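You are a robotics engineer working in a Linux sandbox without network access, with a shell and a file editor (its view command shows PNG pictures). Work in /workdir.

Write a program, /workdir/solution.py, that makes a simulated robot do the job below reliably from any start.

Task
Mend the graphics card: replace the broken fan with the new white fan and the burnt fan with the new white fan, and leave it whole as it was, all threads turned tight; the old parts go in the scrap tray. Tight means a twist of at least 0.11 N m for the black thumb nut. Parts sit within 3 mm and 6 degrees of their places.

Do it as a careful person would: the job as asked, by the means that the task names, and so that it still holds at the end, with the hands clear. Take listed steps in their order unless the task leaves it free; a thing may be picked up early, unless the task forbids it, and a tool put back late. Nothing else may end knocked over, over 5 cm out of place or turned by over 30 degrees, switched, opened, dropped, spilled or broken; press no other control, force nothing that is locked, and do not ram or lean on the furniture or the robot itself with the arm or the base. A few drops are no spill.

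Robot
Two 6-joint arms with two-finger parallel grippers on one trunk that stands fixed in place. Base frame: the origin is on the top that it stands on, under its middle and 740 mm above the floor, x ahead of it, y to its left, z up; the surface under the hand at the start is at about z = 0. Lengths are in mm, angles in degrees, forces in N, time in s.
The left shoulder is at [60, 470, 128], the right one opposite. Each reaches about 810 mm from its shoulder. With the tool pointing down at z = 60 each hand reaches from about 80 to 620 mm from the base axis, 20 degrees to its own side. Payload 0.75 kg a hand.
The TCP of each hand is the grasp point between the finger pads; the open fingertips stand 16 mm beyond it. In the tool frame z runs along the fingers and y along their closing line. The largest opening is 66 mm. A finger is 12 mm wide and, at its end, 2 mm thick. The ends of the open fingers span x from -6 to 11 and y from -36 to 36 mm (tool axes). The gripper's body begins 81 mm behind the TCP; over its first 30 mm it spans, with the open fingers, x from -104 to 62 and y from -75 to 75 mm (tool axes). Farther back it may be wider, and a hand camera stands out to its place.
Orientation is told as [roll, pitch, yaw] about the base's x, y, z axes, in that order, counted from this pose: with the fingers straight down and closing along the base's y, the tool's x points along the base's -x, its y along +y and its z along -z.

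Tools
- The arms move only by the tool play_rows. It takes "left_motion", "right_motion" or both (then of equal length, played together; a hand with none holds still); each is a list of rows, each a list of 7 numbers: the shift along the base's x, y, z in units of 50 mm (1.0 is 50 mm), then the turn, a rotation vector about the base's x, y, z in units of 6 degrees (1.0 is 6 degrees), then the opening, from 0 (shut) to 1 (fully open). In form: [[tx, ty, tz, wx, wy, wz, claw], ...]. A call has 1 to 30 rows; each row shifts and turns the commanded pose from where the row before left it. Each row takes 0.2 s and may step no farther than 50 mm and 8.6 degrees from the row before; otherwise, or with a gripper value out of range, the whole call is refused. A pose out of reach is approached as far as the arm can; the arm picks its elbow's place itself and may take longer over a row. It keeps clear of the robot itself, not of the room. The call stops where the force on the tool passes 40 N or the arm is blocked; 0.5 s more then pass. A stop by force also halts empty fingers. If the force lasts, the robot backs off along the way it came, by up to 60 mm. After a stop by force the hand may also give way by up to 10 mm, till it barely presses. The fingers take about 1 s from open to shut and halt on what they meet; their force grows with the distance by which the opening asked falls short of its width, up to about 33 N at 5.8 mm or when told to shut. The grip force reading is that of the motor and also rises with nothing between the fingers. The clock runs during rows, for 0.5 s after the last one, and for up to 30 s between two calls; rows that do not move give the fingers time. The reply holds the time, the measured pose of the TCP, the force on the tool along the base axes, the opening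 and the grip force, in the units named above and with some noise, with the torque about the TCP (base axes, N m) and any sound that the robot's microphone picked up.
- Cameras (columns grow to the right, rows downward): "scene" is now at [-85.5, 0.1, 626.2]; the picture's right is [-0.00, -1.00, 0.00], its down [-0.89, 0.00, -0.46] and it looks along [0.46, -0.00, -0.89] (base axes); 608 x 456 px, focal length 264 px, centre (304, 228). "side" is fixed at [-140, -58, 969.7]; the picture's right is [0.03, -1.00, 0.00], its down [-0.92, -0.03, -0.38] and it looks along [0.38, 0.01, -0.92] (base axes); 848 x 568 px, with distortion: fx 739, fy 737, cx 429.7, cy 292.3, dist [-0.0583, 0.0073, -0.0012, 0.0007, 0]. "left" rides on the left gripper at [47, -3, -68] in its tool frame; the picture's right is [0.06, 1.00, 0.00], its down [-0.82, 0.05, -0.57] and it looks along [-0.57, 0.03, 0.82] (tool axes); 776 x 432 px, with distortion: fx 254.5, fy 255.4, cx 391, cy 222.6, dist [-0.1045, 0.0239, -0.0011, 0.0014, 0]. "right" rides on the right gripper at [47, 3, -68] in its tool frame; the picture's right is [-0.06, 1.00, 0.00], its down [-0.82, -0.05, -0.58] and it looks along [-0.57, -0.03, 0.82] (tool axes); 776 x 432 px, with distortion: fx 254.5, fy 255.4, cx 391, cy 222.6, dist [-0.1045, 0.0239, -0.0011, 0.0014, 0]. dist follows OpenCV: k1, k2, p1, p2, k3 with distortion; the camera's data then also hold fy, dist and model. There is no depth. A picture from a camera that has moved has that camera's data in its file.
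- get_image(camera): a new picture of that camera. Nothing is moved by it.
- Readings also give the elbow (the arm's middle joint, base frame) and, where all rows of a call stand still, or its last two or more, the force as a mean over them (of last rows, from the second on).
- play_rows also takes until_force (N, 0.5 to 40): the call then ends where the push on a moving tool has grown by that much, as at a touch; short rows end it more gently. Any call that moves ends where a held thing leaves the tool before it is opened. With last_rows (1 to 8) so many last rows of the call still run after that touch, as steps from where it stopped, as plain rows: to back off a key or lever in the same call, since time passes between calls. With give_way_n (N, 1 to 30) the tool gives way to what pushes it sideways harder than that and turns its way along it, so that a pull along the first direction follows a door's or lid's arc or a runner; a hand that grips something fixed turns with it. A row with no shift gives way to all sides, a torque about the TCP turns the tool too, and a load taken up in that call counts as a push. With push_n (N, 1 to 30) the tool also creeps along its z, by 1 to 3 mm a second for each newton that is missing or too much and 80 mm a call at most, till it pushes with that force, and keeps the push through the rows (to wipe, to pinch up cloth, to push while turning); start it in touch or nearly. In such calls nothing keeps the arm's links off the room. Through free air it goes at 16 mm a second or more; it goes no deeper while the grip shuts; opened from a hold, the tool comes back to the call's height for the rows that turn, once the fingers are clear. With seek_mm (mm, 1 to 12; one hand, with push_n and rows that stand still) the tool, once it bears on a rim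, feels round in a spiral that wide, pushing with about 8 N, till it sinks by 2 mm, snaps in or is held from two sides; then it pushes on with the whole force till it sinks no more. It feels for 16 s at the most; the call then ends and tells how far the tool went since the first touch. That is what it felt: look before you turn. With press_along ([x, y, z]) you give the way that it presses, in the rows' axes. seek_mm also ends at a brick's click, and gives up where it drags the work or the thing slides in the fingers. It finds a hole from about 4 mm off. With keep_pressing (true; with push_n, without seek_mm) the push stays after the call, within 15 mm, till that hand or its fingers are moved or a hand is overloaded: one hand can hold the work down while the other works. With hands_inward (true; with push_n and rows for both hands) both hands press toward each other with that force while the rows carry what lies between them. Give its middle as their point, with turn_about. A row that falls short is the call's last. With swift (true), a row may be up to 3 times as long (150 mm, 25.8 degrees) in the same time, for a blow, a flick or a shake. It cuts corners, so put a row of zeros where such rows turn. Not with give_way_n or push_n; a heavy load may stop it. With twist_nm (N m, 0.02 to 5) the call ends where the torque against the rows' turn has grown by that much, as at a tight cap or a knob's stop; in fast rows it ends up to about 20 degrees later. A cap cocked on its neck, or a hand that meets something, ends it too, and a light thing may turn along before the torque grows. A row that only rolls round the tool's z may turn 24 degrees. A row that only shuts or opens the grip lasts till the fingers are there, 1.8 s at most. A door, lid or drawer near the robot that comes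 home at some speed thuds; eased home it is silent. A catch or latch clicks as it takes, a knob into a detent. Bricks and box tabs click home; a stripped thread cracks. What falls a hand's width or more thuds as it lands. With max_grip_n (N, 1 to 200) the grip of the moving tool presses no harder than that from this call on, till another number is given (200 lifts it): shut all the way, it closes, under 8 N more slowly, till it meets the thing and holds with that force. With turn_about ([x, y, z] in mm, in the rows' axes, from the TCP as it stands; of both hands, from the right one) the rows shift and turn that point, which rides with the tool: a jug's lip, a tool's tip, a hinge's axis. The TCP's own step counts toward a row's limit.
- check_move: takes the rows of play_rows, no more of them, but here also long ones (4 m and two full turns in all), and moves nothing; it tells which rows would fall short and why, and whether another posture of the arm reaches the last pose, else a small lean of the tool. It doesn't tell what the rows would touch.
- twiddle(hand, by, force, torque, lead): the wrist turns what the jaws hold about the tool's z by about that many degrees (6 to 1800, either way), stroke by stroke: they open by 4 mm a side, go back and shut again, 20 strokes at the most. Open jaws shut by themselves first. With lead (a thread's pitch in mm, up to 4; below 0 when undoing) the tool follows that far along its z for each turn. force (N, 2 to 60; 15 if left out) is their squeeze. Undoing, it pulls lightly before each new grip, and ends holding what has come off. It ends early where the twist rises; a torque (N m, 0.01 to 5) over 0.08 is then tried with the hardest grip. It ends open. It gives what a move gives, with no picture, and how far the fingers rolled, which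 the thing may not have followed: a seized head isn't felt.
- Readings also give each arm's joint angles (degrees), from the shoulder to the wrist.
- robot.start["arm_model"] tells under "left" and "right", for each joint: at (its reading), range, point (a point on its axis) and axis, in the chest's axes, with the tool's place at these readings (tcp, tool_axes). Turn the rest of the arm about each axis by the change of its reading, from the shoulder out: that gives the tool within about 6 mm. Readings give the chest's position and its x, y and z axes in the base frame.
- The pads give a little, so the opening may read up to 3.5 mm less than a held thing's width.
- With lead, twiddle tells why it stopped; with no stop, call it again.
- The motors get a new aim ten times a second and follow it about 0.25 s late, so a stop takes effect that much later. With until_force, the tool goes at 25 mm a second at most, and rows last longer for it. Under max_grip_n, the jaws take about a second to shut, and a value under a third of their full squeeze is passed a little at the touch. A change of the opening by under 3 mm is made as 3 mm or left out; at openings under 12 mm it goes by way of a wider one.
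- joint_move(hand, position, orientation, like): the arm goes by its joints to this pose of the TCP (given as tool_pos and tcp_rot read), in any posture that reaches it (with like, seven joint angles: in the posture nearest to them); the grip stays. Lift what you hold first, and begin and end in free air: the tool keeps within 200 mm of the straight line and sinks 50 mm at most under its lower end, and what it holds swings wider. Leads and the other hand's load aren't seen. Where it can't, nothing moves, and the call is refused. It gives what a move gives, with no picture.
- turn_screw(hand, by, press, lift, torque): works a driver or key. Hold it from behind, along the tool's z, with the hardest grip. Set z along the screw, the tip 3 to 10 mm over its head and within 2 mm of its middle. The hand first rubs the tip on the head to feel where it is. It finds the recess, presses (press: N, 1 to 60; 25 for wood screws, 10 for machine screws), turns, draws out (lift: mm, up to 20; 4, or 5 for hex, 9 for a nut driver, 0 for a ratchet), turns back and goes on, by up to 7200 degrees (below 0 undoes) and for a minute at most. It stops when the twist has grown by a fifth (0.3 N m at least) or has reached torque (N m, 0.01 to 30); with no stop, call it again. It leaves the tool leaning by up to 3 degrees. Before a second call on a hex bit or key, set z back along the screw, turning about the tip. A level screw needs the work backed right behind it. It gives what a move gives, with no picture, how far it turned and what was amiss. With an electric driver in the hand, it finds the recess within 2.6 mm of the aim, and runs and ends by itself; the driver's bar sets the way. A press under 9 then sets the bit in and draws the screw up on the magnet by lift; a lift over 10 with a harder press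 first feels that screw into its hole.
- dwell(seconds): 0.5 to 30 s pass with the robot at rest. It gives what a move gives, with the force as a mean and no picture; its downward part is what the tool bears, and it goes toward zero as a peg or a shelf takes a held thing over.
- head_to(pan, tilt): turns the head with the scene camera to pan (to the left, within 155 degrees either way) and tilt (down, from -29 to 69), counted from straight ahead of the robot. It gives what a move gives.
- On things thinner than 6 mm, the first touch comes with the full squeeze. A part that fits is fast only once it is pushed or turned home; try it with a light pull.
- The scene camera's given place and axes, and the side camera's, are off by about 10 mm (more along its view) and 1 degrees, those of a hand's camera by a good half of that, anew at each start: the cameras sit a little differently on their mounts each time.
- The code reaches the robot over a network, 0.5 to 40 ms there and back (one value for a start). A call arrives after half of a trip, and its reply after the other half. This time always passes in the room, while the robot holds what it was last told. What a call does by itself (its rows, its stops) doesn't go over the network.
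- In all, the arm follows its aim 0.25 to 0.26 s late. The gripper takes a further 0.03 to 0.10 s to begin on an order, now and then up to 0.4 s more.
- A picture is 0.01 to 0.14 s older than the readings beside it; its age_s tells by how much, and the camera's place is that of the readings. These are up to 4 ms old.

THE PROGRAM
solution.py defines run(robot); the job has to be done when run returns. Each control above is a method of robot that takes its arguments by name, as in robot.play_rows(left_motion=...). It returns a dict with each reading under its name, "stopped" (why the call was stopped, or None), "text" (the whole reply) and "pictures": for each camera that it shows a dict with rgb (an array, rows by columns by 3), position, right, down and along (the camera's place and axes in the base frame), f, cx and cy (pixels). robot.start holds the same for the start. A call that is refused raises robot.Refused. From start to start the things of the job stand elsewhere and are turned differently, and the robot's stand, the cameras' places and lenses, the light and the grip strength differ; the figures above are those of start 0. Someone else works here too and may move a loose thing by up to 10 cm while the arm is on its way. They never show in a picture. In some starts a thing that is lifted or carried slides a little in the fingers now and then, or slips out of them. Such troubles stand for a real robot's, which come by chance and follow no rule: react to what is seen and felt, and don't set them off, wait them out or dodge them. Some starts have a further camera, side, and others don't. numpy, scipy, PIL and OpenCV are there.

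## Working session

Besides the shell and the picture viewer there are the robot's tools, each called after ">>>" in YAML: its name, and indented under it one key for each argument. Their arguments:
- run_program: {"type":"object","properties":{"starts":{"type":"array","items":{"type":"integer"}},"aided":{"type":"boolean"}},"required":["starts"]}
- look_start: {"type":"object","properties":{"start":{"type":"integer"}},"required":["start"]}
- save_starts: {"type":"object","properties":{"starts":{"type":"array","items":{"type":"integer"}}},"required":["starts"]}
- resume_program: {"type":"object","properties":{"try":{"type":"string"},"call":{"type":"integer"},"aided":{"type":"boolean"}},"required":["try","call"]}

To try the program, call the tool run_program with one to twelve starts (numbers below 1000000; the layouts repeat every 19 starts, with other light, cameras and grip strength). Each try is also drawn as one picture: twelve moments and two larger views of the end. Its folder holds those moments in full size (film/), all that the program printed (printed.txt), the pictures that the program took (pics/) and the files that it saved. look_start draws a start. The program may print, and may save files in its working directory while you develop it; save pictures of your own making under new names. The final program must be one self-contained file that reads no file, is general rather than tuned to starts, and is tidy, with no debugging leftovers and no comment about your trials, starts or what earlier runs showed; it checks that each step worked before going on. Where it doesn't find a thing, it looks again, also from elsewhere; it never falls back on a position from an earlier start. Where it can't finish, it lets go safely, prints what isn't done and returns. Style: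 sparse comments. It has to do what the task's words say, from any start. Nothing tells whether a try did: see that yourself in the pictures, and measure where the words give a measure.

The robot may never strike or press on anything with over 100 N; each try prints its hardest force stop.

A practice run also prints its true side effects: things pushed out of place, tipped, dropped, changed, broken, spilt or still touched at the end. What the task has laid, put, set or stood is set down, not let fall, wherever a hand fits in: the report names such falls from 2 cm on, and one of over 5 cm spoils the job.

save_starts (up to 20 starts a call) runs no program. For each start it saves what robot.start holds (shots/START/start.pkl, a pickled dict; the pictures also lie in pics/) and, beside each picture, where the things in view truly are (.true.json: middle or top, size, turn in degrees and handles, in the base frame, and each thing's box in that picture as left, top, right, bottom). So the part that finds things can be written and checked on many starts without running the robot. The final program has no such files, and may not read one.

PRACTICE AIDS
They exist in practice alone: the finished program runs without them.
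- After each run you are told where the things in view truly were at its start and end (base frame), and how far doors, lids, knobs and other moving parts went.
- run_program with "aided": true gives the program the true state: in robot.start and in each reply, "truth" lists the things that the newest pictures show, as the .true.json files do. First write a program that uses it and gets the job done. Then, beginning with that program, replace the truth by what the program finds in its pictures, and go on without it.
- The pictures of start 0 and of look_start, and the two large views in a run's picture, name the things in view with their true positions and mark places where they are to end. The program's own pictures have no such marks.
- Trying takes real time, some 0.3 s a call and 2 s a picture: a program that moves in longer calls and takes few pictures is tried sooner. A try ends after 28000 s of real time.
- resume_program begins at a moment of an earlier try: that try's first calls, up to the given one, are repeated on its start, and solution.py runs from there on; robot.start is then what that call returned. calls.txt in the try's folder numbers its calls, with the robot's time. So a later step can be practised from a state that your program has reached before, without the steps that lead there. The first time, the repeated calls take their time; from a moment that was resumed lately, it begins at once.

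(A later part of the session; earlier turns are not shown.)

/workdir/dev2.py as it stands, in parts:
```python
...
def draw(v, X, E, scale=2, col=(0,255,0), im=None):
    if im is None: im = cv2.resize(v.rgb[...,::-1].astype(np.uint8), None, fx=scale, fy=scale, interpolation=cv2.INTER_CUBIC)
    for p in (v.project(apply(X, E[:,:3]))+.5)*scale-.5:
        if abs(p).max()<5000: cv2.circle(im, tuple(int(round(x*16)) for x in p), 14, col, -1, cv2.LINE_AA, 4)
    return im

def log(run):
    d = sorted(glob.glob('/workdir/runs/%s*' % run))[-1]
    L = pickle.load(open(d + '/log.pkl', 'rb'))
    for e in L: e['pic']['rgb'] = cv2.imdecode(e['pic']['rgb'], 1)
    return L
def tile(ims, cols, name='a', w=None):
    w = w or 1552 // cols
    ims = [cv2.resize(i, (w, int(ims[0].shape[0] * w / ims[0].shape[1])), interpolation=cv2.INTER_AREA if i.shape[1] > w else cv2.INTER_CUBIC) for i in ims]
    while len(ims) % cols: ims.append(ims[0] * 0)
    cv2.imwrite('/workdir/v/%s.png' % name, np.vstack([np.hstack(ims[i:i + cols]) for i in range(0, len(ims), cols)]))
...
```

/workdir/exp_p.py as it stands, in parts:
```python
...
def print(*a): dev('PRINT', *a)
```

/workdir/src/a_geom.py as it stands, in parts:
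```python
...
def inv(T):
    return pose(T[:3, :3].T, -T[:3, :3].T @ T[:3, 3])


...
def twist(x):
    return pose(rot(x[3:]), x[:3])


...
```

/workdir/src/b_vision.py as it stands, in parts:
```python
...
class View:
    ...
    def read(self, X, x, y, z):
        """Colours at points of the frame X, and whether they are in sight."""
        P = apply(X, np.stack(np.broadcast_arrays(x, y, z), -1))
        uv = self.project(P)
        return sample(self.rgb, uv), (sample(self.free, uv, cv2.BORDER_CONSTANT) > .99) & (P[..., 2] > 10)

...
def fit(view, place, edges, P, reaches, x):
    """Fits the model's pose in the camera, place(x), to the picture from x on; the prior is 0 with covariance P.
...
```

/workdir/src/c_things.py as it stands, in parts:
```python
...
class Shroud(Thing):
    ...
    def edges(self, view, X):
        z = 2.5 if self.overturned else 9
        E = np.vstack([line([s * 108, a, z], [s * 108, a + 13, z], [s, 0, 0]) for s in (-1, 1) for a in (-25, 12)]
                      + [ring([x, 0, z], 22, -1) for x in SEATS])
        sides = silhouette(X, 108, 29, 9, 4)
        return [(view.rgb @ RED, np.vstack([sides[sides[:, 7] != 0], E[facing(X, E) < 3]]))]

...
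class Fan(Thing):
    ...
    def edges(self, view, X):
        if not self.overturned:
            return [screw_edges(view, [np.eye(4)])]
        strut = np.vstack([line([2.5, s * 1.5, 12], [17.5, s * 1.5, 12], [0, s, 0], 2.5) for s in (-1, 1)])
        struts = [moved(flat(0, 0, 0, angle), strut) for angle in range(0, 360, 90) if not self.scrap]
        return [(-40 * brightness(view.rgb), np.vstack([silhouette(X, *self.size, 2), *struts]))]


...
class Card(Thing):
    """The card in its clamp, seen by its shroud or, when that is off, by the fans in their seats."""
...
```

```bash
cd /workdir; sed -n 350,700p src/e_job.py
```

```text
            self.come_over(arm, part)
            if best_of([arm])[0] > best_of(self.arms)[0] + 15:
                arm = self.other(arm)
                self.come_over(arm, part)
            if best_of([arm])[0] > 100 and part is self.card.shroud:
                self.draw_clear(arm, part)
                self.come_over(arm, part)
            self.take(arm, part, self.plan(part, self.place_of(part), self.spot_for(part, arm), [arm])[2])
        if part.overturned:
            arm = self.turn_over(arm)
        self.set_aside(arm)

    def fetch(self, part, target, arms, same_way=False, sight_target=None):
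        """Picks a part up unless it is held already; returns the arm that holds it.

        A load blocks the hand's camera, so the target is sighted first and the offsets found there are kept.
        """
        if part.fallen and not part.scrap:
            self.recover(part)
        if self.holder(part):
            return self.holder(part)
        _, arm, _ = self.plan(part, self.place_of(part), target, arms)
        if sight_target:
            sight_target(arm)
        offsets = arm.offsets
        self.come_over(arm, part)
        self.take(arm, part, self.plan(part, self.place_of(part), target, [arm], same_way)[2])
        if sight_target:
            arm.offsets = offsets
        return arm

    def fetch_home(self, part, arms):
        """Returns the arm that holds the part, and the pose to which it has to bring it."""
        arm = self.fetch(part, self.home_of(part), arms, True, lambda arm: self.sight_home(arm, part))
        return arm, self.turned_for(arm, part, inv(arm.hold), self.home_of(part))

    def put(self, arm, target):
        part = arm.held
        T = self.turned_for(arm, part, inv(arm.hold), target)
        self.use(arm).travel(up(T @ inv(arm.hold), 50))
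        arm.inspect()
        arm.move(arm.above(arm.within_reach(T @ inv(arm.hold)), 10), step=12)
        arm.touch_down(25)
        dev('   put', part.name, diff(arm.carried(), T))  #dev
        if arm.carried()[2, 3] > T[2, 3] + 7:
            self.spots.pop((part, arm), None)
            raise Trouble(f'something lies under the {part.name}')
        arm.release(part.room - 4)
        part.T = flat(*part.T[:2, 3], T[2, 3], heading(part.T))
        part.fallen = part.overturned and not part.scrap
        arm.lift(20)

    def set_aside(self, arm):
        self.put(arm, self.spot_for(arm.held, arm))

    def height_over(self, arm, T):
        miss = diff(inv(T) @ arm.carried())
        dev('   over', miss)  #dev
        return miss[2]

    def wiggle_home(self, arm, seat, rim, corner):
        """Lowers a part; where it rests on the rim of its seat it is wiggled, in a widening spiral."""
        k, borne, height = 0, False, rim + 5
        for _ in range(30):
            k += borne
            aside = flat(*corner * (.8 if height < rim + .7 else -1))
            borne = arm.steer(spiral(k, .5) @ seat @ aside @ inv(arm.hold), 2. * borne)
            height = self.height_over(arm, seat)
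            if borne and height < 2.2 or height < -3.5 or k > 9:
                break
        arm.inspect()
        return borne and abs(self.height_over(arm, seat)) < min(3.5, .7 * rim)

    def ease_in(self, arm, seat, rim, tilt=0):
        """With a tilt, one corner goes in first and guides the rest."""
        corner = np.sign(arm.outward(seat) @ seat[:3, :2]) * bool(tilt)
        entry = seat @ twist([*-corner, rim - 1, -tilt * corner[1], tilt * corner[0], 0])
        arm.travel(up(entry @ inv(arm.hold), 17))
        arm.inspect()
        arm.settle(arm.above(entry @ inv(arm.hold), 5.5), tilt=.6, yaw=.25)
        self.height_over(arm, seat)  #dev
        if not self.wiggle_home(arm, seat, rim, corner):
            arm.relax()
            arm.lift(rim + 10)
            raise Trouble(f'the {arm.held.name} does not go into its place')

    # The nuts

    def on_nut(self, arm, nut):
        return down(apply(self.home_of(nut), [0, 0, 12.5 + TIP]), heading(arm.at()))

    def reach_nut(self, arm, nut, angle):
        self.sight_home(arm, nut)
        arm.move(up(self.on_nut(arm, nut), 20), opening=.45)
        arm.roll_to(angle)
        arm.settle(arm.above(self.on_nut(arm, nut), 12), side=1, height=2)
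        arm.sink(12)

    def follow_nut(self, arm, nut):
        """The shut fingers are centred on the nut, which tells where its stud is."""
        across = level(arm.at())[:3, 1]
        miss = (apply(arm.at(), [0, 0, TIP - 3]) - self.home_of(nut)[:3, 3]) @ across
        dev('   follow', round(miss, 2))  #dev
        self.card.T, arm.subject = flat(*.7 * miss * across) @ self.card.T, None

    def pinch_nut(self, arm, nut, angle):
        if not arm.opening:
            self.follow_nut(arm, nut)
            arm.relax()
            arm.grip(.45)
        arm.roll_to(angle)
        arm.settle(self.on_nut(arm, nut))
        arm.grip(0)
        if arm.width < 10:
            nut.lose(self.home_of(nut))
        if abs(arm.width + 1.5 - nut.width) > 2.5:
            raise Trouble('the fingers did not close on the thumb nut')
        self.follow_nut(arm, nut)

    def comes_off(self, arm):
        """Light pulls, for as long as the nut gives."""
        low = arm.at()[2, 3]
        while arm.sink(-5.5) > .12:
            if arm.at()[2, 3] > low + 4.5:
                return True
        dev('   held fast', round(arm.at()[2, 3] - low, 2))  #dev
        if arm.at()[2, 3] > low + 1:
            arm.touch_down(8)
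        arm.relax()
        return False

    def unscrew(self, arm, nut):
        self.reach_nut(arm, nut, 150)
        for _ in range(14):
            self.pinch_nut(arm, nut, 150)
            hold = inv(arm.at()) @ up(self.home_of(nut), THREAD_Z - NUT_Z - .4)
            if nut.turned > 1200:
                arm.sink(-1)
            arm.roll(-300)
            nut.turned += 300
            if nut.turned > 1500 and self.comes_off(arm):
                arm.held, arm.hold, nut.seated = nut, pose(DOWN, hold[:3, 3] * [1, 0, 1]), False
                nut.T = arm.carried()
                dev('   off after', nut.turned)  #dev
                return arm.lift(15)
        raise Trouble('the thumb nut does not come off')

    def take_off_nut(self, nut):
        arm = self.arm_for(nut)
        if nut.seated:
            self.unscrew(arm, nut)
        if arm.held or nut.fallen:
            self.recover(nut)

    def start_nut(self, arm, nut):
        """Sets the nut on its stud, feeling for it in a spiral, and gives it its first turn."""
        nut.turned = 0
        self.sight_home(arm, nut)
        start = flat(*apply(self.home_of(nut), [0, 0, THREAD_Z - NUT_Z]), heading(arm.carried()))
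        arm.move(up(start @ inv(arm.hold), 14))
        arm.inspect()
        if slant(arm.hold) > 4:
            self.set_aside(arm)
            raise Trouble('the thumb nut sat askew in the fingers')
        for k in range(9):
            arm.settle(arm.above(spiral(k, .65) @ start @ inv(arm.hold), 6.5), side=.5, yaw=2)
            self.height_over(arm, start)  #dev
            arm.touch_down(14)
            if self.height_over(arm, start) < 1.8:
                self.card.T = flat(*.6 * (arm.carried() - start)[:2, 3]) @ self.card.T
                arm.roll_to(160)
                if not self.comes_off(arm):
                    arm.held, nut.seated, nut.turned = None, True, 150
                    return
            arm.lift(8)
        raise Trouble('the thumb nut does not take the thread')

    def tighten(self, arm, nut):
        """Whole strokes at first, then short steps with the twist read after each; the wrist's friction is taken off."""
        twists, firm = [], 0
        for _ in range(12):
            self.pinch_nut(arm, nut, -150)
            stroke, extra = 0, .1 * firm
            while stroke < 285:
                by = 300 if nut.turned < 1400 else 4 if extra > .08 else 10 if nut.turned > 2000 else 20
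                arm.roll(by)
                stroke, nut.turned = stroke + by, nut.turned + by
                twists.append(arm.torque)
                extra = arm.torque - min(np.median(twists), .14)
                firm = firm + 1 if extra > .12 else 0
                if extra > .07: dev('   twist', nut.turned, round(extra, 2), round(np.median(twists), 2))  #dev
                if firm > 4 or firm > 1 and extra > .2:
                    return
        raise Trouble('the thumb nut does not get tight')

    def put_on_nut(self, nut):
        arm = self.arm_for(nut)
        if nut.seated:
            self.reach_nut(arm, nut, -150)
        else:
            self.start_nut(self.fetch(nut, self.home_of(nut), [arm]), nut)
        self.tighten(arm, nut)
        arm.relax()
        arm.grip(.45)
        arm.lift(20)

    # The shroud

    def take_off_shroud(self):
        shroud = self.card.shroud
        arm = self.arm_for(shroud)
        if shroud.seated:
            self.fetch(shroud, self.spot_for(shroud, arm), [arm])
        if arm.held or shroud.fallen:
            self.recover(shroud)

    def put_on_shroud(self):
        shroud = self.card.shroud
        arm, seat = self.fetch_home(shroud, self.arms)
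        self.ease_in(arm, seat, rim=13)
        arm.release(8)
        shroud.seated = True
        arm.lift(20)

    # The fans

    def in_tray(self, fan):
        x, y, z = apply(inv(self.tray.T), fan.T[:3, 3])
        dev('   in tray', round(x, 1), round(y, 1))  #dev
        return box(x, y, 60, 30) < 0 and z < 20

    def scrap_fan(self, kind):
        fan = self.old[kind]
        if self.failures > 4 and fan.failed_grips and self.in_tray(fan):
            return
        slot = flat(38 * np.sign(sum(fan.home[0, 3] - other.home[0, 3] for other in self.old.values())), 0, 4)
        arm = self.fetch(fan, level(self.tray.T) @ slot, self.arms, sight_target=self.sight_tray)
        self.put(arm, level(self.tray.T) @ slot)
        self.sight_tray(arm)
        if not self.in_tray(fan):
            fan.lose(fan.T)
            raise Trouble(f'the {fan.name} is not in the scrap tray')

    def find_spare(self, fan):
        """Of the spares, the one that lies farthest from the card."""
        left = sum(not spare.handled for spare in self.new.values())
        for turn in range(4):
            view = self.overview(self.failures + turn)
            found = self.candidates(fan, view, view.T, flat(220, 0, 4, -90), 600)
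            found = [T for T in found if box(*apply(inv(self.card.T), T[:3, 3])[:2], *self.card.size[:2]) > 15]
            if found:
                return max(found[:left], key=lambda T: apart(T, self.card.T))
        raise Trouble('no new fan is to be seen')

    def check_fan(self, arm, fan):
        x = fan.home[0, 3]
        self.sight_card(arm, x if x * self.near_end(arm) > 0 else x / 3, 125)
        fan.T = seat = self.home_of(fan)
        seen = arm.look(fan, 12)
        miss = diff(inv(seat) @ fan.T)
        dev('   fan miss', seen, miss)  #dev
        if not seen or np.hypot(*miss[:2]) > 2 or miss[2] > 2.5 or np.linalg.norm(miss[3:]) > 3:
            raise Trouble('the new fan does not lie in its seat')
        fan.home = fan.home @ twist(np.clip(miss, -.5, .5) * [1, 1, 0, 0, 0, 1])

    def fit_fan(self, kind):
        fan = self.new[kind]
        if not fan.handled:
            fan.T = self.find_spare(fan)
        arm, seat = self.fetch_home(fan, self.arms)
        self.ease_in(arm, seat, rim=4, tilt=2)
        arm.release(12)
        fan.fallen = True
        arm.lift(20)
        self.check_fan(arm, fan)
        fan.seated, fan.fallen = True, False

    # The whole job

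    def back_off(self, arm, regrip):
        if not arm.held and arm.opening < .1:
            arm.grip(min(1, (arm.width + 14) / 66))
        rise = max(TRAVEL_Z - arm.at()[2, 3], 5)
        arm.move(arm.within_reach(flat(20 * (arm.cramp(arm.at()) > 0), 0, rise) @ arm.at()), step=10)
        if not arm.in_step:
            arm.sync()
        if arm.held and regrip:
            self.set_aside(arm)

    def attempt(self, step, *args):
        """Tries a step till it works; after every other failure a held part is set down for a new grip."""
        troubles = Trouble, self.robot.Refused, np.linalg.LinAlgError
        for self.failures in range(8):
            try:
                dev('STEP', step.__name__, *[getattr(a, 'name', a) for a in args if not isinstance(a, Arm)], 't', max(a.r['time_s'] for a in self.arms))  #dev
                dev_state(self, step.__name__, args)  #dev
                step(*args)
                return True
            except troubles as trouble:
                print(f'{step.__name__}: {trouble}')
            for arm in self.arms:
                with contextlib.suppress(*troubles):
                    if arm.busy:
                        self.back_off(arm, regrip=self.failures % 2 == 1)
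        return False

    def leave(self):
        for arm in self.arms:
            if arm.held:
                self.set_aside(arm)
        self.use(None)

    def steps(self):
        nuts = list(zip(('first', 'second'), self.card.nuts))
        yield from ((f'get the {arm.hand} arm ready', self.wake, arm) for arm in self.arms)
        yield 'find the card and the scrap tray', self.survey
        yield 'find the bad fans', self.study_card
        yield 'find room for the parts', self.make_room
        yield from ((f'take off the {which} thumb nut', self.take_off_nut, nut) for which, nut in nuts)
        yield 'take off the shroud', self.take_off_shroud
        for kind in ('broken', 'burnt'):
            yield f'put the {kind} fan in the scrap tray', self.scrap_fan, kind
            yield f'fit a new fan for the {kind} one', self.fit_fan, kind
        yield 'put the shroud back', self.put_on_shroud
        yield from ((f'screw the {which} thumb nut tight', self.put_on_nut, nut) for which, nut in nuts)

    def mend(self):
        steps = list(self.steps())
        steps = dev_skip(self, steps)  #dev
        while steps and self.attempt(*steps[0][1:]):
            steps.pop(0)
        self.attempt(self.leave)
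        print('Not done: ' + '; '.join(step[0] for step in steps) if steps else 'The graphics card is mended.')


def run(robot):
    Job(robot).mend()
```

```bash
cd /workdir; cat src/y_dev.py; cat exp_p.py; cat build.py; cat ed.py; cat lg.py; cat dr.py; cat show.py
```

```text
import pickle, traceback, time
np.set_printoptions(precision=2, suppress=True, linewidth=200)
LOG, STATES, COUNT, LAST = [], [], [0], {}
VERBOSE = False
import builtins
OUT = open('dev.txt', 'w')
def dev(*a): builtins.print(*a, file=OUT, flush=True)
def print(*a): builtins.print(*a); dev('PRINT', *a)
def truth_of(r):
    t = r.get('truth'); t = t['things'] if isinstance(t, dict) else t
    return t or []
def dev_reply(arm, r):
    extra = [l for l in r['text'].split('\n') if not l.startswith(('left', 'right', 'chest', 'head', 'time_s', 'stops so far'))]
    if extra: dev('   TEXT', r['time_s'], ' | '.join(extra)[:300])
    f = np.linalg.norm(r[arm.hand + '_ft_force'])
    if f > 22: dev('   FORCE', r['time_s'], r[arm.hand + '_ft_force'])
    LAST['truth'] = truth_of(r)
def dev_picture(arm, picture):
    e = dict(call=COUNT[0], pic=dict(picture), truth=LAST.get('truth'))
    if arm: e.update(h=arm.hand, q=arm.q.copy(), w=arm.width, M=arm.mount, at=arm.at(), held=arm.held and arm.held.name, hold=arm.hold, off=arm.offsets.copy())
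    LOG.append(e)
FITS = []
def dev_look(arm, thing, found, fits):
    info = sorted(FITS, key=lambda f: -f[0] * f[1])[:2]; FITS.clear()
    head = ('   look #%d %s %s' % (len(LOG) - 1, arm.hand, thing.name + ' OVER' * thing.overturned), [(round(float(s), 2), diff(inv(thing.T) @ T)[[0, 1, 2, 5]].round(0).tolist()) for s, T in found[:2]], info)
    if not fits: return dev('   NOT SEEN', *head)
    _, T, off, _ = max(fits, key=lambda r: r[0])
    LOG[-1].update(thing=thing.name, T=T, at=arm.chain.fk(arm.q + off))
    dev(*head, 'off', off.round(1), 'T', np.r_[T[:3, 3], heading(T), slant(T)].round(1))
class Counting:
    def __init__(s, robot): s._r = robot; s.start = robot.start; s.Refused = robot.Refused
    def __getattr__(s, k):
        f = getattr(s._r, k)
        def g(**kw):
            r = f(**kw); COUNT[0] += 1; return r
        return g
class P_(pickle.Pickler):
    def persistent_id(s, o):
        if isinstance(o, Counting): return 'robot'
        if isinstance(o, View): return 'view'
        if isinstance(o, type) and o.__name__ in ('Job', 'Arm', 'Chain', 'Card', 'Shroud', 'Fan', 'Nut', 'Tray'): return o.__name__
def dev_state(job, name, args):
    import io
    for a in job.arms: a.r = {k: v for k, v in a.r.items() if k != 'pictures'}
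    b = io.BytesIO(); P_(b).dump((job, name, args)); STATES.append((COUNT[0], name, b.getvalue())); dev('   call', COUNT[0])
def dev_load(robot, run_name, call):
    import io, glob
    class U(pickle.Unpickler):
        def persistent_load(s, k): return robot if k == 'robot' else None if k == 'view' else globals()[k]
    d = glob.glob('/workdir/runs/%s*' % run_name)[0]
    blob = [b for c, n, b in pickle.load(open(d + '/states.pkl', 'rb')) if c == call][-1]
    COUNT[0] = call
    job, name, args = U(io.BytesIO(blob)).load(); job.dev_start = int(d.split('start')[-1])
    return dev_upgrade(job), name, args
_run = run
def run(robot):
    robot = Counting(robot)
    try:
        if 'main' in globals(): main(robot)
        else: _run(robot)
    except Exception: print(traceback.format_exc())
    finally:
        for e in LOG: e['pic']['rgb'] = cv2.imencode('.png', np.asarray(e['pic']['rgb']))[1]
        pickle.dump(LOG, open('log.pkl', 'wb')); pickle.dump(STATES, open('states.pkl', 'wb'))
SKIP = []
def dev_skip(job, steps):
    if not SKIP: return steps
    name, args = SKIP
    return steps[[(s[1].__name__, s[2:]) for s in steps].index((name, tuple(args))):]
def dev_resume(robot, run_name, call):
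    job, name, args = dev_load(robot, run_name, call)
    SKIP[:] = name, args
    return job
def dev_here(robot):
    import glob, io
    class U(pickle.Unpickler):
        def persistent_load(s, k): return robot if k == 'robot' else None if k == 'view' else globals()[k]
    for f in sorted(glob.glob('/workdir/runs/*/states.pkl'), reverse=True):
        for c, n, b in reversed(pickle.load(open(f, 'rb'))):
            try: job, name, args = U(io.BytesIO(b)).load()
            except Exception: break
            if all(abs(np.array(a.joints) - robot.start[a.hand + '_joint angles']).max() < 2 for a in job.arms) and abs(max(a.r['time_s'] for a in job.arms) - robot.start['time_s']) < 4:
                COUNT[0] = c; dev('STATE', f, c, n); SKIP[:] = name, args; job.dev_start = int(f.split('start')[-1].split('/')[0])
                return dev_upgrade(job)
def dev_drop(arm, goal, frac):
    real = arm.robot
    class R:
        def __getattr__(s, k): return getattr(real, k)
        def play_rows(s, **kw):
            (key, rows), = kw.items()
            moving = [i for i, r in enumerate(rows) if np.hypot(*r[:2]) > .2] or [0]
            k = moving[min(len(moving) - 1, int(frac * len(moving)))]
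            rows = [r[:6] + [r[6] if i < k else 1.] for i, r in enumerate(rows)][:k + 2] + [[0] * 6 + [1.]] * 2
            arm.robot = real
            r = dict(real.play_rows(**{key: rows})); r['stopped'] = 'let go'; r[arm.hand + '_grip_width'] = 0
            return r
    arm.robot = R()
    try: arm.travel(goal)
    except Trouble as t: dev('   dropped:', t)
    arm.opening = 1.; arm.sync(); arm.grip(1)
def dev_truth(job, name, near):
    r = job.robot.get_image(camera='scene'); c = [t for t in truth_of(r) if t['name'] == name and 'centre' in t]
    if name == 'white fan': c = [t for t in c if not (t['tilt'] < 2 and abs(t['centre'][2] - 54) < 1.5)]
    return min(c, key=lambda t: np.hypot(*(np.array(t['centre'][:2]) - near[:2, 3]))) if c else None
def dev_upgrade(job):
    for f in job.old.values(): f.scrap = True
    if hasattr(job, 'clear'): return job
    for t in [job.card, job.tray, *job.card.parts]: t.overturned, t.failed_grips = False, []
    for a in job.arms: a.busy = a is job.busy
    job.failures = 0; spots = job.spots
    view = View(pickle.load(open('/workdir/shots/%d/start.pkl' % job.dev_start, 'rb'))['pictures']['scene'])
    rgb, seen = view.read(inv(view.T) @ flat(*(job.card_from_head - job.card.T)[:2, 3]), *BENCH, 0)
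    blue = blueness(cv2.GaussianBlur(rgb, (0, 0), .7))
    job.clear, job.taken = seen & (blue > .4 * np.percentile(blue, 70)), [(job.card, job.card.T), *spots.items()]
    job.spots = {(p, job.arm_for(p)): T for p, T in spots.items()}
    return job

CHANCE = dict(Fan=.7, Shroud=.7, Nut=0)
CYCLES, SEED = 2, 0
def main(robot):
    rng = np.random.default_rng(int(abs(robot.start['left_tool_pos'][0]) * 10) + SEED); real = Arm.travel; state = dict(last=None, n=0)
    def travel(arm, T, opening=None):
        part = arm.held
        if part and not state.get('in') and not part.fallen and apart(arm.at(), T) > 40 and slant(arm.at()) < 50 and rng.random() < CHANCE[type(part).__name__] * (.2 if state['last'] is part else 1):
            state['in'] = True; state['last'] = part; f = rng.uniform(0, 1)
            try: dev_drop(arm, T, f)
            finally: state['in'] = False
            r = robot.get_image(camera='scene'); dev_picture(None, r['pictures']['scene'])
            dev('DROP #%d' % (len(LOG) - 1), part.name, round(f, 2), part.T[:2, 3].round(), [(t['name'], np.round(t['centre']).tolist(), round(t['tilt'])) for t in truth_of(r) if 'centre' in t and 'tilt' in t and np.hypot(*(np.array(t['centre'][:2]) - part.T[:2, 3])) < 200 and t['name'].split()[-1] == part.name.split()[-1] and not (t['tilt'] < 1 and abs(t['centre'][2] - 54) < 1)])
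            raise Trouble('test drop')
        return real(arm, T, opening)
    Arm.travel = travel
    job = dev_here(robot) if robot.start['time_s'] > 1 else Job(robot)
    steps = [s[1:] for s in dev_skip(job, list(job.steps())) if s[1].__name__ != 'put_on_nut']
    def fan_out(kind):
        fan = job.new[kind]; state['in'] = True
        try:
            T = job.spot_for(fan, job.arms[0]); job.put(job.fetch(fan, T, job.arms[:1]), T)
        finally: state['in'] = False; state['last'] = None
    def forget(): state['last'] = None
    for k in range(CYCLES):
        kind = ('broken', 'burnt')[k % 2]
        steps += [(forget,), (job.take_off_shroud,), (fan_out, kind), (job.fit_fan, kind), (forget,), (job.put_on_shroud,)]
    for s in steps:
        if not job.attempt(*s): builtins.print('GAVE UP', s[0].__name__); break
    job.attempt(job.leave)
def print(*a): dev('PRINT', *a)
import sys, glob
mode = sys.argv[1] if len(sys.argv) > 1 else 'dev'
s = ''.join(open(f).read() for f in sorted(glob.glob('/workdir/src/[a-x]_*.py')))
if mode == 'final': s = ''.join(l for l in s.splitlines(True) if not l.rstrip().endswith('#dev'))
else:
    s += open('/workdir/src/y_dev.py').read()
    if mode != 'dev': s += open(mode).read()
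open('/workdir/solution.py', 'w').write(s); compile(s, 's', 'exec')
def sub(f, a, b):
    f = '/workdir/src/' + f
    s = open(f).read(); assert s.count(a) == 1, (f, a, s.count(a)); open(f, 'w').write(s.replace(a, b))
def between(f, a, b, new):
    f = '/workdir/src/' + f
    s = open(f).read(); assert s.count(a) == 1, (a, s.count(a)); i = s.index(a); j = s.index(b, i + 1); open(f, 'w').write(s[:i] + new + s[j:])
import sys, re, glob
run, a, b = sys.argv[1], sys.argv[2], int(sys.argv[3])
skip = sys.argv[4].split(',') if len(sys.argv) > 4 else []
L = open(glob.glob('/workdir/runs/%s/dev.txt' % run)[0]).read().split('\n')
a, k = (a.split('@') + ['0'])[:2]
i = [i for i, l in enumerate(L) if a in l][int(k)]
for l in [l for l in L[i:] if not any(l.strip().startswith(s) for s in skip)][:b]:
    print(re.sub(r' +', ' ', l).replace('[ ', '[').replace(' ]', ']').replace('graphics card', 'card')[:200])
import sys, glob, re
for d in sorted(glob.glob('/workdir/runs/%s' % sys.argv[1])):
    print(d.split('/')[-1]); last = None; n = 0
    for l in open(d + '/dev.txt'):
        l = l.strip()
        if l.startswith('DROP') or l.startswith('PRINT') and 'test drop' not in l or l.startswith('draw') or 'FORCE' in l or 'Traceback' in l or 'Error' in l:
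            l = re.sub(r'\.0\b', '', re.sub(r' +', ' ', l))[:170]
            if l == last: n += 1; continue
            print('  ', '(x%d) ' % (n + 1) if n else '', l); last, n = l, 0
    if n: print('   (x%d)' % (n + 1))
import sys
exec(open('/workdir/dev2.py').read())
L = log(sys.argv[1]); idx = eval(sys.argv[2]); cols = int(sys.argv[3]) if len(sys.argv) > 3 else 3
tile([label(cv2.resize(L[i]['pic']['rgb'][..., ::-1], (776, 432)), i) for i in idx], cols)
```

```bash
cd /workdir; python3 lg.py 053_start4 'DROP #146' 60 settle,over,call,inspect
```

```text
DROP #146 shroud 0.4 [141. -196.] [('red shroud', [119.0, -122.0, 52.0], 29)]
PRINT take_off_shroud: test drop
STEP take_off_shroud t 1251.9
 NOT SEEN look #147 right shroud OVER [] []
 NOT SEEN look #147 right shroud [] []
 look #147 right shroud OVER [(0.66, [-67.0, -7.0, 63.0, 12.0]), (0.65, [-25.0, -0.0, 20.0, 10.0])] [(156, 0.77, 0.2), (154, 0.76, 0.2)] off [0.1 0.5 -0.2 -1.5 0.6 0.8] T [121.2 -123.8 54.4 -77.6 36.2
 look #147 right shroud [(0.66, [-67.0, -7.0, 63.0, 12.0]), (0.65, [-25.0, -0.0, 20.0, 10.0])] [(163, 0.81, 0.1), (163, 0.81, 0.2)] off [0.1 0.5 -0.2 -1.5 0.6 0.8] T [121.2 -122.7 48.5 -76.4 29.3]
 look #148 right shroud [(0.89, [0.0, 2.0, 0.0, 0.0])] [(151, 0.89, 0.2)] off [0. 0.4 -0.1 -1.4 0.7 0.8] T [121.2 -123.8 47.6 -76.6 29.1]
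 plan 17 right yaw 180 pitch 0 [-3. 0.]
 plan 17 right yaw 180 pitch 0 [-3. 0.]
 plan 17 right yaw 180 pitch 0 [-3. 0.]
 plan 17 right yaw 180 pitch 0 [-3. 0.]
 look #149 right shroud [(0.9, [2.0, 0.0, 0.0, 0.0])] [(139, 0.97, 0.1)] off [-0.1 0.5 -0.1 -1.3 0.5 0.9] T [121.2 -123.7 48. -76.7 29.2]
 put shroud [1.36 1.98 0.26 0.47 -0.12 0.16]
STEP fan_out burnt t 1305.8
 plan 4 left yaw 0 pitch 3 [2. 0.]
 look #151 left card [(0.87, [0.0, -11.0, 0.0, 0.0])] [(107, 0.96, 0.1)] off [0.3 0.2 -0.5 0.2 2.1 1.9] T [127.8 -34.2 -0. -89.6 0.]
 plan 4 left yaw 0 pitch 3 [2. 0.]
 NOT SEEN look #152 left card [(0.92, [-1.0, 0.0, 0.0, 0.0])] [(51, 0.67, 0.2)]
PRINT fan_out: the card is not to be seen
STEP fan_out burnt t 1316.9
 plan 4 left yaw 0 pitch 3 [2. 0.]
 look #153 left card [(0.95, [-1.0, 0.0, 0.0, 0.0])] [(111, 0.96, 0.1)] off [0.3 0.2 -0.5 0.2 2.1 1.9] T [127.7 -33.9 -0. -89.7 0.]
 plan 4 left yaw 0 pitch 3 [2. 0.]
 NOT SEEN look #154 left card [(0.91, [-1.0, 0.0, -0.0, 0.0])] [(49, 0.64, 0.2)]
PRINT fan_out: the card is not to be seen
STEP fan_out burnt t 1321.4
 plan 4 left yaw 0 pitch 3 [2. 0.]
 look #155 left card [(0.93, [0.0, 0.0, 0.0, 0.0])] [(111, 0.96, 0.1)] off [0.3 0.2 -0.5 0.2 2.1 1.9] T [127.9 -34.4 -0. -89.6 0.]
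 plan 4 left yaw 0 pitch 3 [2. 0.]
 FELL SHORT [0.05 -1.21 0.74 0.13 -1.4 0.09]
 NOT SEEN look #156 left card [(0.91, [-2.0, 0.0, -0.0, 0.0])] [(46, 0.61, 0.2)]
PRINT fan_out: the card is not to be seen
STEP fan_out burnt t 1326.7
 plan 4 left yaw 0 pitch 3 [2. 0.]
 look #157 left card [(0.95, [0.0, 0.0, 0.0, 0.0])] [(108, 0.93, 0.1)] off [0.3 0.2 -0.5 0.2 2.1 1.9] T [128. -34.5 -0. -89.7 0.]
 plan 4 left yaw 0 pitch 3 [2. 0.]
 NOT SEEN look #158 left card [(0.92, [-1.0, 0.0, 0.0, 0.0])] [(48, 0.63, 0.2)]
PRINT fan_out: the card is not to be seen
STEP fan_out burnt t 1331.2
 plan 4 left yaw 0 pitch 3 [2. 0.]
 look #159 left card [(0.9, [0.0, 0.0, 0.0, 0.0])] [(111, 0.96, 0.1)] off [0.3 0.2 -0.5 0.2 2. 1.9] T [127.6 -34.4 -0. -89.6 0.]
 plan 4 left yaw 0 pitch 3 [2. 0.]
 NOT SEEN look #160 left card [(0.85, [-2.0, 0.0, 0.0, 0.0])] [(51, 0.67, 0.2)]
PRINT fan_out: the card is not to be seen
STEP fan_out burnt t 1335.7
 plan 4 left yaw 0 pitch 3 [2. 0.]
 look #161 left card [(0.96, [0.0, 0.0, 0.0, 0.0])] [(109, 0.94, 0.1)] off [0.3 0.2 -0.6 0.3 2. 1.9] T [127.5 -34.8 -0. -89.6 0.]
 plan 4 left yaw 0 pitch 3 [2. 0.]
 NOT SEEN look #162 left card [(0.92, [-1.0, -0.0, 0.0, 0.0])] [(49, 0.64, 0.2)]
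PRINT fan_out: the card is not to be seen
STEP fan_out burnt t 1340.1
 plan 4 left yaw 0 pitch 3 [2. 0.]
 look #163 left card [(0.97, [0.0, 0.0, 0.0, 0.0])] [(110, 0.95, 0.1)] off [0.3 0.2 -0.5 0.3 2. 1.9] T [127.6 -34.8 -0. -89.6 0.]
 plan 4 left yaw 0 pitch 3 [2. 0.]
 NOT SEEN look #164 left card [(0.86, [-2.0, 0.0, 0.0, 0.0])] [(51, 0.67, 0.2)]
PRINT fan_out: the card is not to be seen
STEP fan_out burnt t 1344.5
 plan 4 left yaw 0 pitch 3 [2. 0.]
 look #165 left card [(0.96, [0.0, 0.0, 0.0, 0.0])] [(108, 0.93, 0.1)] off [0.3 0.2 -0.5 0.3 2. 1.9] T [127.6 -34.8 -0. -89.6 0.]
```

```bash
cd /workdir; python3 lg.py 052_start3 'DROP #38' 50 call,inspect
```

```text
DROP #38 burnt fan 0.73 [252. -288.] [('broken fan', [245.0, -244.0, 10.0], 0), ('burnt fan', [218.0, -240.0, 22.0], 15)]
PRINT scrap_fan: test drop
STEP scrap_fan burnt t 544.2
 plan 5 right yaw 180 pitch 0 [-3. 0.]
 look #39 right scrap tray [(0.78, [-8.0, 2.0, 0.0, 0.0])] [(131, 1.0, 0.3)] off [0.9 0.8 -0.7 -1.9 1.3 4.3] T [248.5 -283.5 -0.1 -80.3 0.]
 NOT SEEN look #40 right burnt fan OVER [(0.66, [-50.0, -27.0, 24.0, -24.0])] [(16, 0.27, 0.7)]
 NOT SEEN look #40 right burnt fan [] []
 NOT SEEN look #40 right burnt fan OVER [(0.77, [-45.0, -9.0, 21.0, 0.0]), (0.72, [-37.0, -17.0, 49.0, 0.0])] [(36, 0.6, 0.8), (36, 0.6, 0.4)]
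 look #40 right burnt fan [(0.71, [-58.0, -29.0, 7.0, 3.0]), (0.68, [-56.0, -30.0, 17.0, 3.0])] [(40, 1.0, 0.4), (40, 1.0, 0.4)] off [1. 0.9 -0.7 -1.8 1.3 4.3] T [217.1 -237.4 15.7 -81.8 14.7]
 look #41 right burnt fan [(0.91, [0.0, -1.0, 0.0, 0.0]), (0.47, [0.0, 40.0, 0.0, 0.0])] [(40, 1.0, 0.3), (20, 0.5, 2.7)] off [0.7 0.8 -0.6 -2. 1.2 4.1] T [217.9 -238.8 16. -81.9 14.8]
 plan 12 right yaw 180 pitch 0 [-3. 0.]
 look #42 right burnt fan [(0.94, [-1.0, -1.0, 0.0, 0.0])] [(40, 1.0, 0.3)] off [0.5 0.7 -0.6 -2. 1.3 4.1] T [217.2 -239.1 16. -81.9 14.8]
 settle 1 [-0.49 -0.29 -0.76 -0.12 -0.02 -0.1]
 settle 3 [-0.35 -0.07 -0.87 -0.37 0.3 -0.22]
PRINT scrap_fan: the fingers did not close on the burnt fan
STEP scrap_fan burnt t 576.6
 plan 16 right yaw 180 pitch 0 [11. -0.]
 look #43 right scrap tray [(0.78, [-8.0, 4.0, 0.0, -2.0])] [(130, 1.0, 0.3)] off [0.6 0.7 -0.6 -1.9 1.2 4.1] T [252.1 -285.7 0. -81.7 0.]
 NOT SEEN look #44 right burnt fan OVER [(0.71, [4.0, 5.0, 7.0, -12.0]), (0.69, [-7.0, -3.0, -16.0, -0.0])] [(39, 0.65, 0.6), (36, 0.6, 0.5)]
 NOT SEEN look #44 right burnt fan [] []
 NOT SEEN look #44 right burnt fan OVER [(0.77, [18.0, 23.0, 55.0, -2.0]), (0.75, [-1.0, 2.0, -3.0, 1.0])] [(42, 0.7, 0.4), (40, 0.67, 0.6)]
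 look #44 right burnt fan [(0.76, [0.0, 2.0, -2.0, 0.0])] [(40, 1.0, 0.6)] off [0.6 0.7 -0.6 -1.8 1.2 4.1] T [220.2 -238.5 15.5 -81.6 20.6]
 plan 15 right yaw 90 pitch 0 [0. 3.]
 look #45 right burnt fan [(0.72, [1.0, 0.0, 0.0, 0.0])] [(30, 0.75, 0.3)] off [0.6 0.8 -0.6 -1.9 1.3 4.] T [220.1 -239. 15.9 -81.7 20.8]
 settle 3 [0.6 -0.65 -1.24 -0.75 0.47 -0.25]
 FORCE 595.4 [-6.0, -3.6, 20.9]
 FORCE 596.4 [-5.8, -1.2, 23.4]
 FORCE 597.3 [-6.5, -6.1, 27.8]
 FORCE 598.3 [-4.5, -3.1, 33.1]
 FORCE 599.3 [-5.8, -2.6, 35.8]
 FORCE 600.2 [-6.6, -6.5, 35.6]
 TEXT 601.1 stopped in row 2 (right hand): the force on the tool passed its limit at 42 N (the readings are from after the stop); the commanded pose is now the measured one
PRINT scrap_fan: stopped in row 2 (right hand): the force on the tool passed its limit at 42 N (the readings are from after the stop); the commanded pose is now the measured one
STEP scrap_fan burnt t 604.2
 plan 19 right yaw 180 pitch 0 [11. -0.]
 look #46 right scrap tray [(0.78, [-6.0, 8.0, 0.0, 0.0])] [(135, 1.0, 0.1)] off [0.6 0.8 -0.7 -1.7 1.2 4.] T [257.7 -281.2 0. -81.6 0.]
 NOT SEEN look #47 right burnt fan OVER [(0.77, [-1.0, 6.0, 6.0, 0.0]), (0.67, [5.0, 11.0, 17.0, 0.0])] [(41, 0.68, 0.5), (29, 0.48, 0.6)]
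 NOT SEEN look #47 right burnt fan [] []
 NOT SEEN look #47 right burnt fan OVER [(0.84, [-6.0, 5.0, -3.0, 0.0]), (0.83, [-6.0, 3.0, -4.0, 2.0])] [(41, 0.68, 0.3), (40, 0.67, 0.5)]
 look #47 right burnt fan [(0.68, [-4.0, 4.0, -3.0, 0.0]), (0.67, [-7.0, 2.0, -1.0, 0.0])] [(40, 1.0, 0.6), (30, 0.75, 1.2)] off [0.6 0.8 -0.7 -1.7 1.2 4.] T [225.4 -234.4 15.6 -81.7 21.6]
 plan 15 right yaw 90 pitch 18 [0. 7.]
 look #48 right burnt fan [(0.99, [1.0, -0.0, -0.0, 0.0])] [(32, 0.8, 0.2)] off [0.6 0.8 -0.8 -1.7 1.2 4.] T [225.6 -234.7 15.9 -81.7 21.9]
 settle 5 [-0.26 -0.42 -1.78 0.14 -0.09 -0.02]
 FORCE 627.5 [-7.9, -8.5, 23.9]
 FORCE 628.4 [-8.9, -9.7, 29.9]
 FORCE 629.4 [-6.9, -6.6, 31.9]
 FORCE 630.3 [-5.0, -4.3, 38.0]
 TEXT 631.0 stopped in row 2 (right hand): the force on the tool passed its limit at 41 N (the readings are from after the stop); the commanded pose is now the measured one
PRINT scrap_fan: stopped in row 2 (right hand): the force on the tool passed its limit at 41 N (the readings are from after the stop); the commanded pose is now the measured one
STEP scrap_fan burnt t 634.1
```

```bash
cd /workdir; python3 show.py 053_start4 '[151,152,156,160]' 2; cp v/a.png v/b.png; python3 show.py 052_start3 '[41,42,45,48]' 2; cat dev2.py | head -60
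```

```text
import pickle, json, glob, time
for f in sorted(glob.glob('/workdir/src/[a-x]_*.py')): exec(compile(open(f).read(), f, 'exec'))
np.set_printoptions(precision=2,suppress=True,linewidth=200)
def start(n): return pickle.load(open(f'/workdir/shots/{n}/start.pkl','rb'))
def true(n): return json.load(open(f'/workdir/shots/{n}/pics/000_side.true.json'))['things']
def draw(v, X, E, scale=2, col=(0,255,0), im=None):
    if im is None: im = cv2.resize(v.rgb[...,::-1].astype(np.uint8), None, fx=scale, fy=scale, interpolation=cv2.INTER_CUBIC)
    for p in (v.project(apply(X, E[:,:3]))+.5)*scale-.5:
        if abs(p).max()<5000: cv2.circle(im, tuple(int(round(x*16)) for x in p), 14, col, -1, cv2.LINE_AA, 4)
    return im

def log(run):
    d = sorted(glob.glob('/workdir/runs/%s*' % run))[-1]
    L = pickle.load(open(d + '/log.pkl', 'rb'))
    for e in L: e['pic']['rgb'] = cv2.imdecode(e['pic']['rgb'], 1)
    return L
def tile(ims, cols, name='a', w=None):
    w = w or 1552 // cols
    ims = [cv2.resize(i, (w, int(ims[0].shape[0] * w / ims[0].shape[1])), interpolation=cv2.INTER_AREA if i.shape[1] > w else cv2.INTER_CUBIC) for i in ims]
    while len(ims) % cols: ims.append(ims[0] * 0)
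    cv2.imwrite('/workdir/v/%s.png' % name, np.vstack([np.hstack(ims[i:i + cols]) for i in range(0, len(ims), cols)]))
def gam(im, g=.5): return (255 * (im / 255.) ** g).astype(np.uint8)
def label(im, t):
    im = im.copy(); cv2.putText(im, str(t), (5, 22), 0, .7, (0, 255, 0), 2); return im
```

View /workdir/v/b.png

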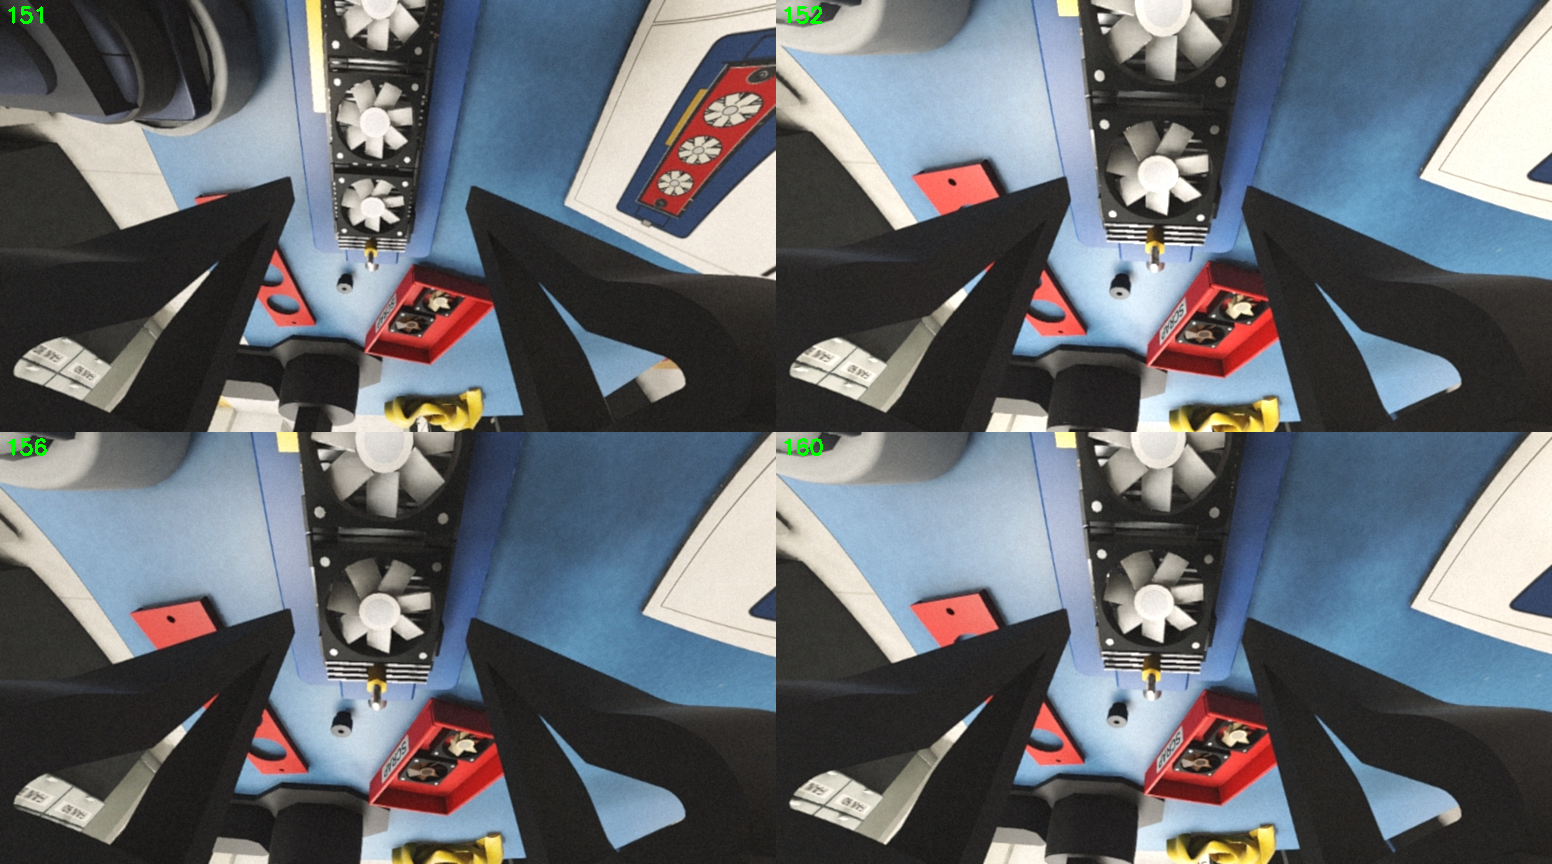

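View /workdir/v/a.png

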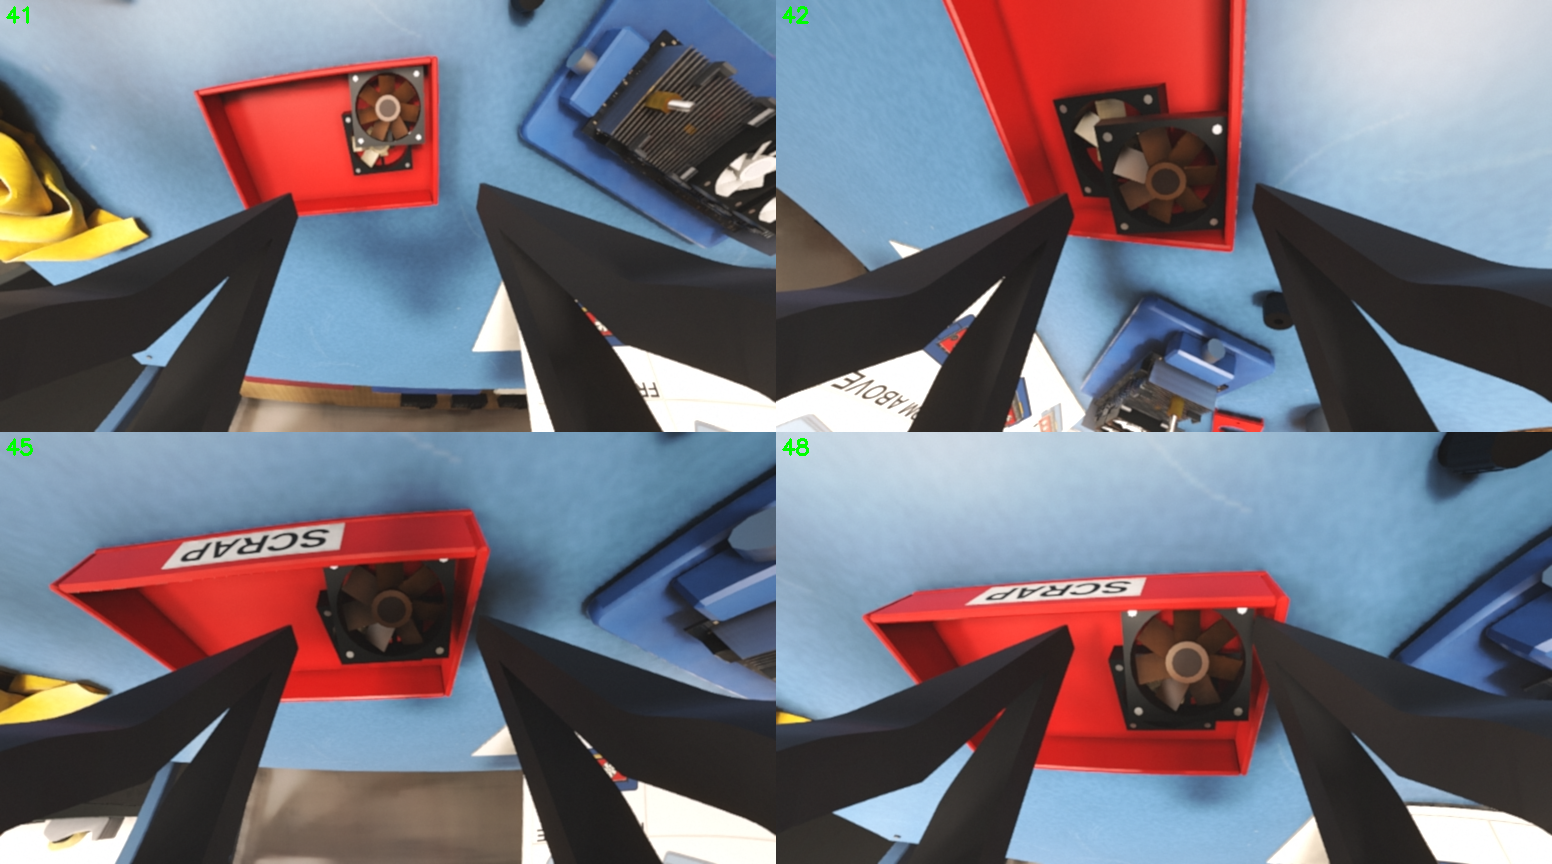

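```bash
cd /workdir; cat > t9.py <<'E'
exec(open('/workdir/dev2.py').read())
L = log('053_start4')
ims=[]
for i,j in ((151,152),(163,164)):
    e=L[j]; v=View(e['pic']); T=L[i]['T']
    X=inv(e['at']@e['M'])@T
    c=Card(); c.shroud.seated=False
    x,P,n,sh=fit(v,lambda x:X@twist(x),c.edges,np.diag([3,3,3,1,1,1])**2,(6,4,3,2,2),np.zeros(6))
    print(x,n,sh)
    im=draw(v,X@twist(x),np.vstack([E for _,E in c.edges(v,X)]),3)
    ims.append(im[0:900,800:1500])
tile(ims,2,w=700)
E
python3 t9.py; grep -h "fan miss" runs/053_start4/dev.txt; grep -c FORCE runs/03[67]*/dev.txt; grep -h FORCE runs/03[67]*/dev.txt | head -20
```

```text
[ 0.03  0.09 -0.25  0.12 -0.41 -0.01] 59 0.7763157894736842
[-0.27  0.13 -0.6   0.11 -0.47  0.  ] 60 0.7894736842105263
   fan miss True [-0.02  0.27 -0.26 -0.07 -0.27 -0.18]
   fan miss True [ 0.62  0.16 -0.3  -0.26 -0.24 -0.01]
   fan miss True [-0.04 -0.45 -0.17  0.23 -0.09 -0.18]
runs/036_start10/dev.txt:1
runs/036_start12/dev.txt:6
runs/036_start2/dev.txt:0
runs/037_start11/dev.txt:1
runs/037_start13/dev.txt:1
runs/037_start14/dev.txt:1
runs/037_start15/dev.txt:1
runs/037_start17/dev.txt:1
runs/037_start9/dev.txt:2
   FORCE 161.6 [4.4, 9.1, 20.2]
   FORCE 269.4 [-1.2, -7.4, 21.1]
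   FORCE 547.2 [-4.4, 12.7, 20.9]
   FORCE 555.4 [-4.8, 11.9, 20.0]
   FORCE 563.5 [-4.3, 11.2, 18.6]
   FORCE 580.8 [-3.7, 11.3, 19.1]
   FORCE 588.9 [-5.8, 14.6, 22.0]
   FORCE 346.3 [-2.6, -7.8, 21.5]
   FORCE 307.5 [-0.8, 11.8, 22.8]
   FORCE 303.4 [-1.5, -10.0, 19.9]
   FORCE 317.9 [0.8, 10.9, 20.2]
   FORCE 454.3 [-6.9, -10.0, 27.9]
   FORCE 279.2 [-4.4, -8.4, 22.1]
   FORCE 423.3 [-8.2, -3.2, 22.4]
```

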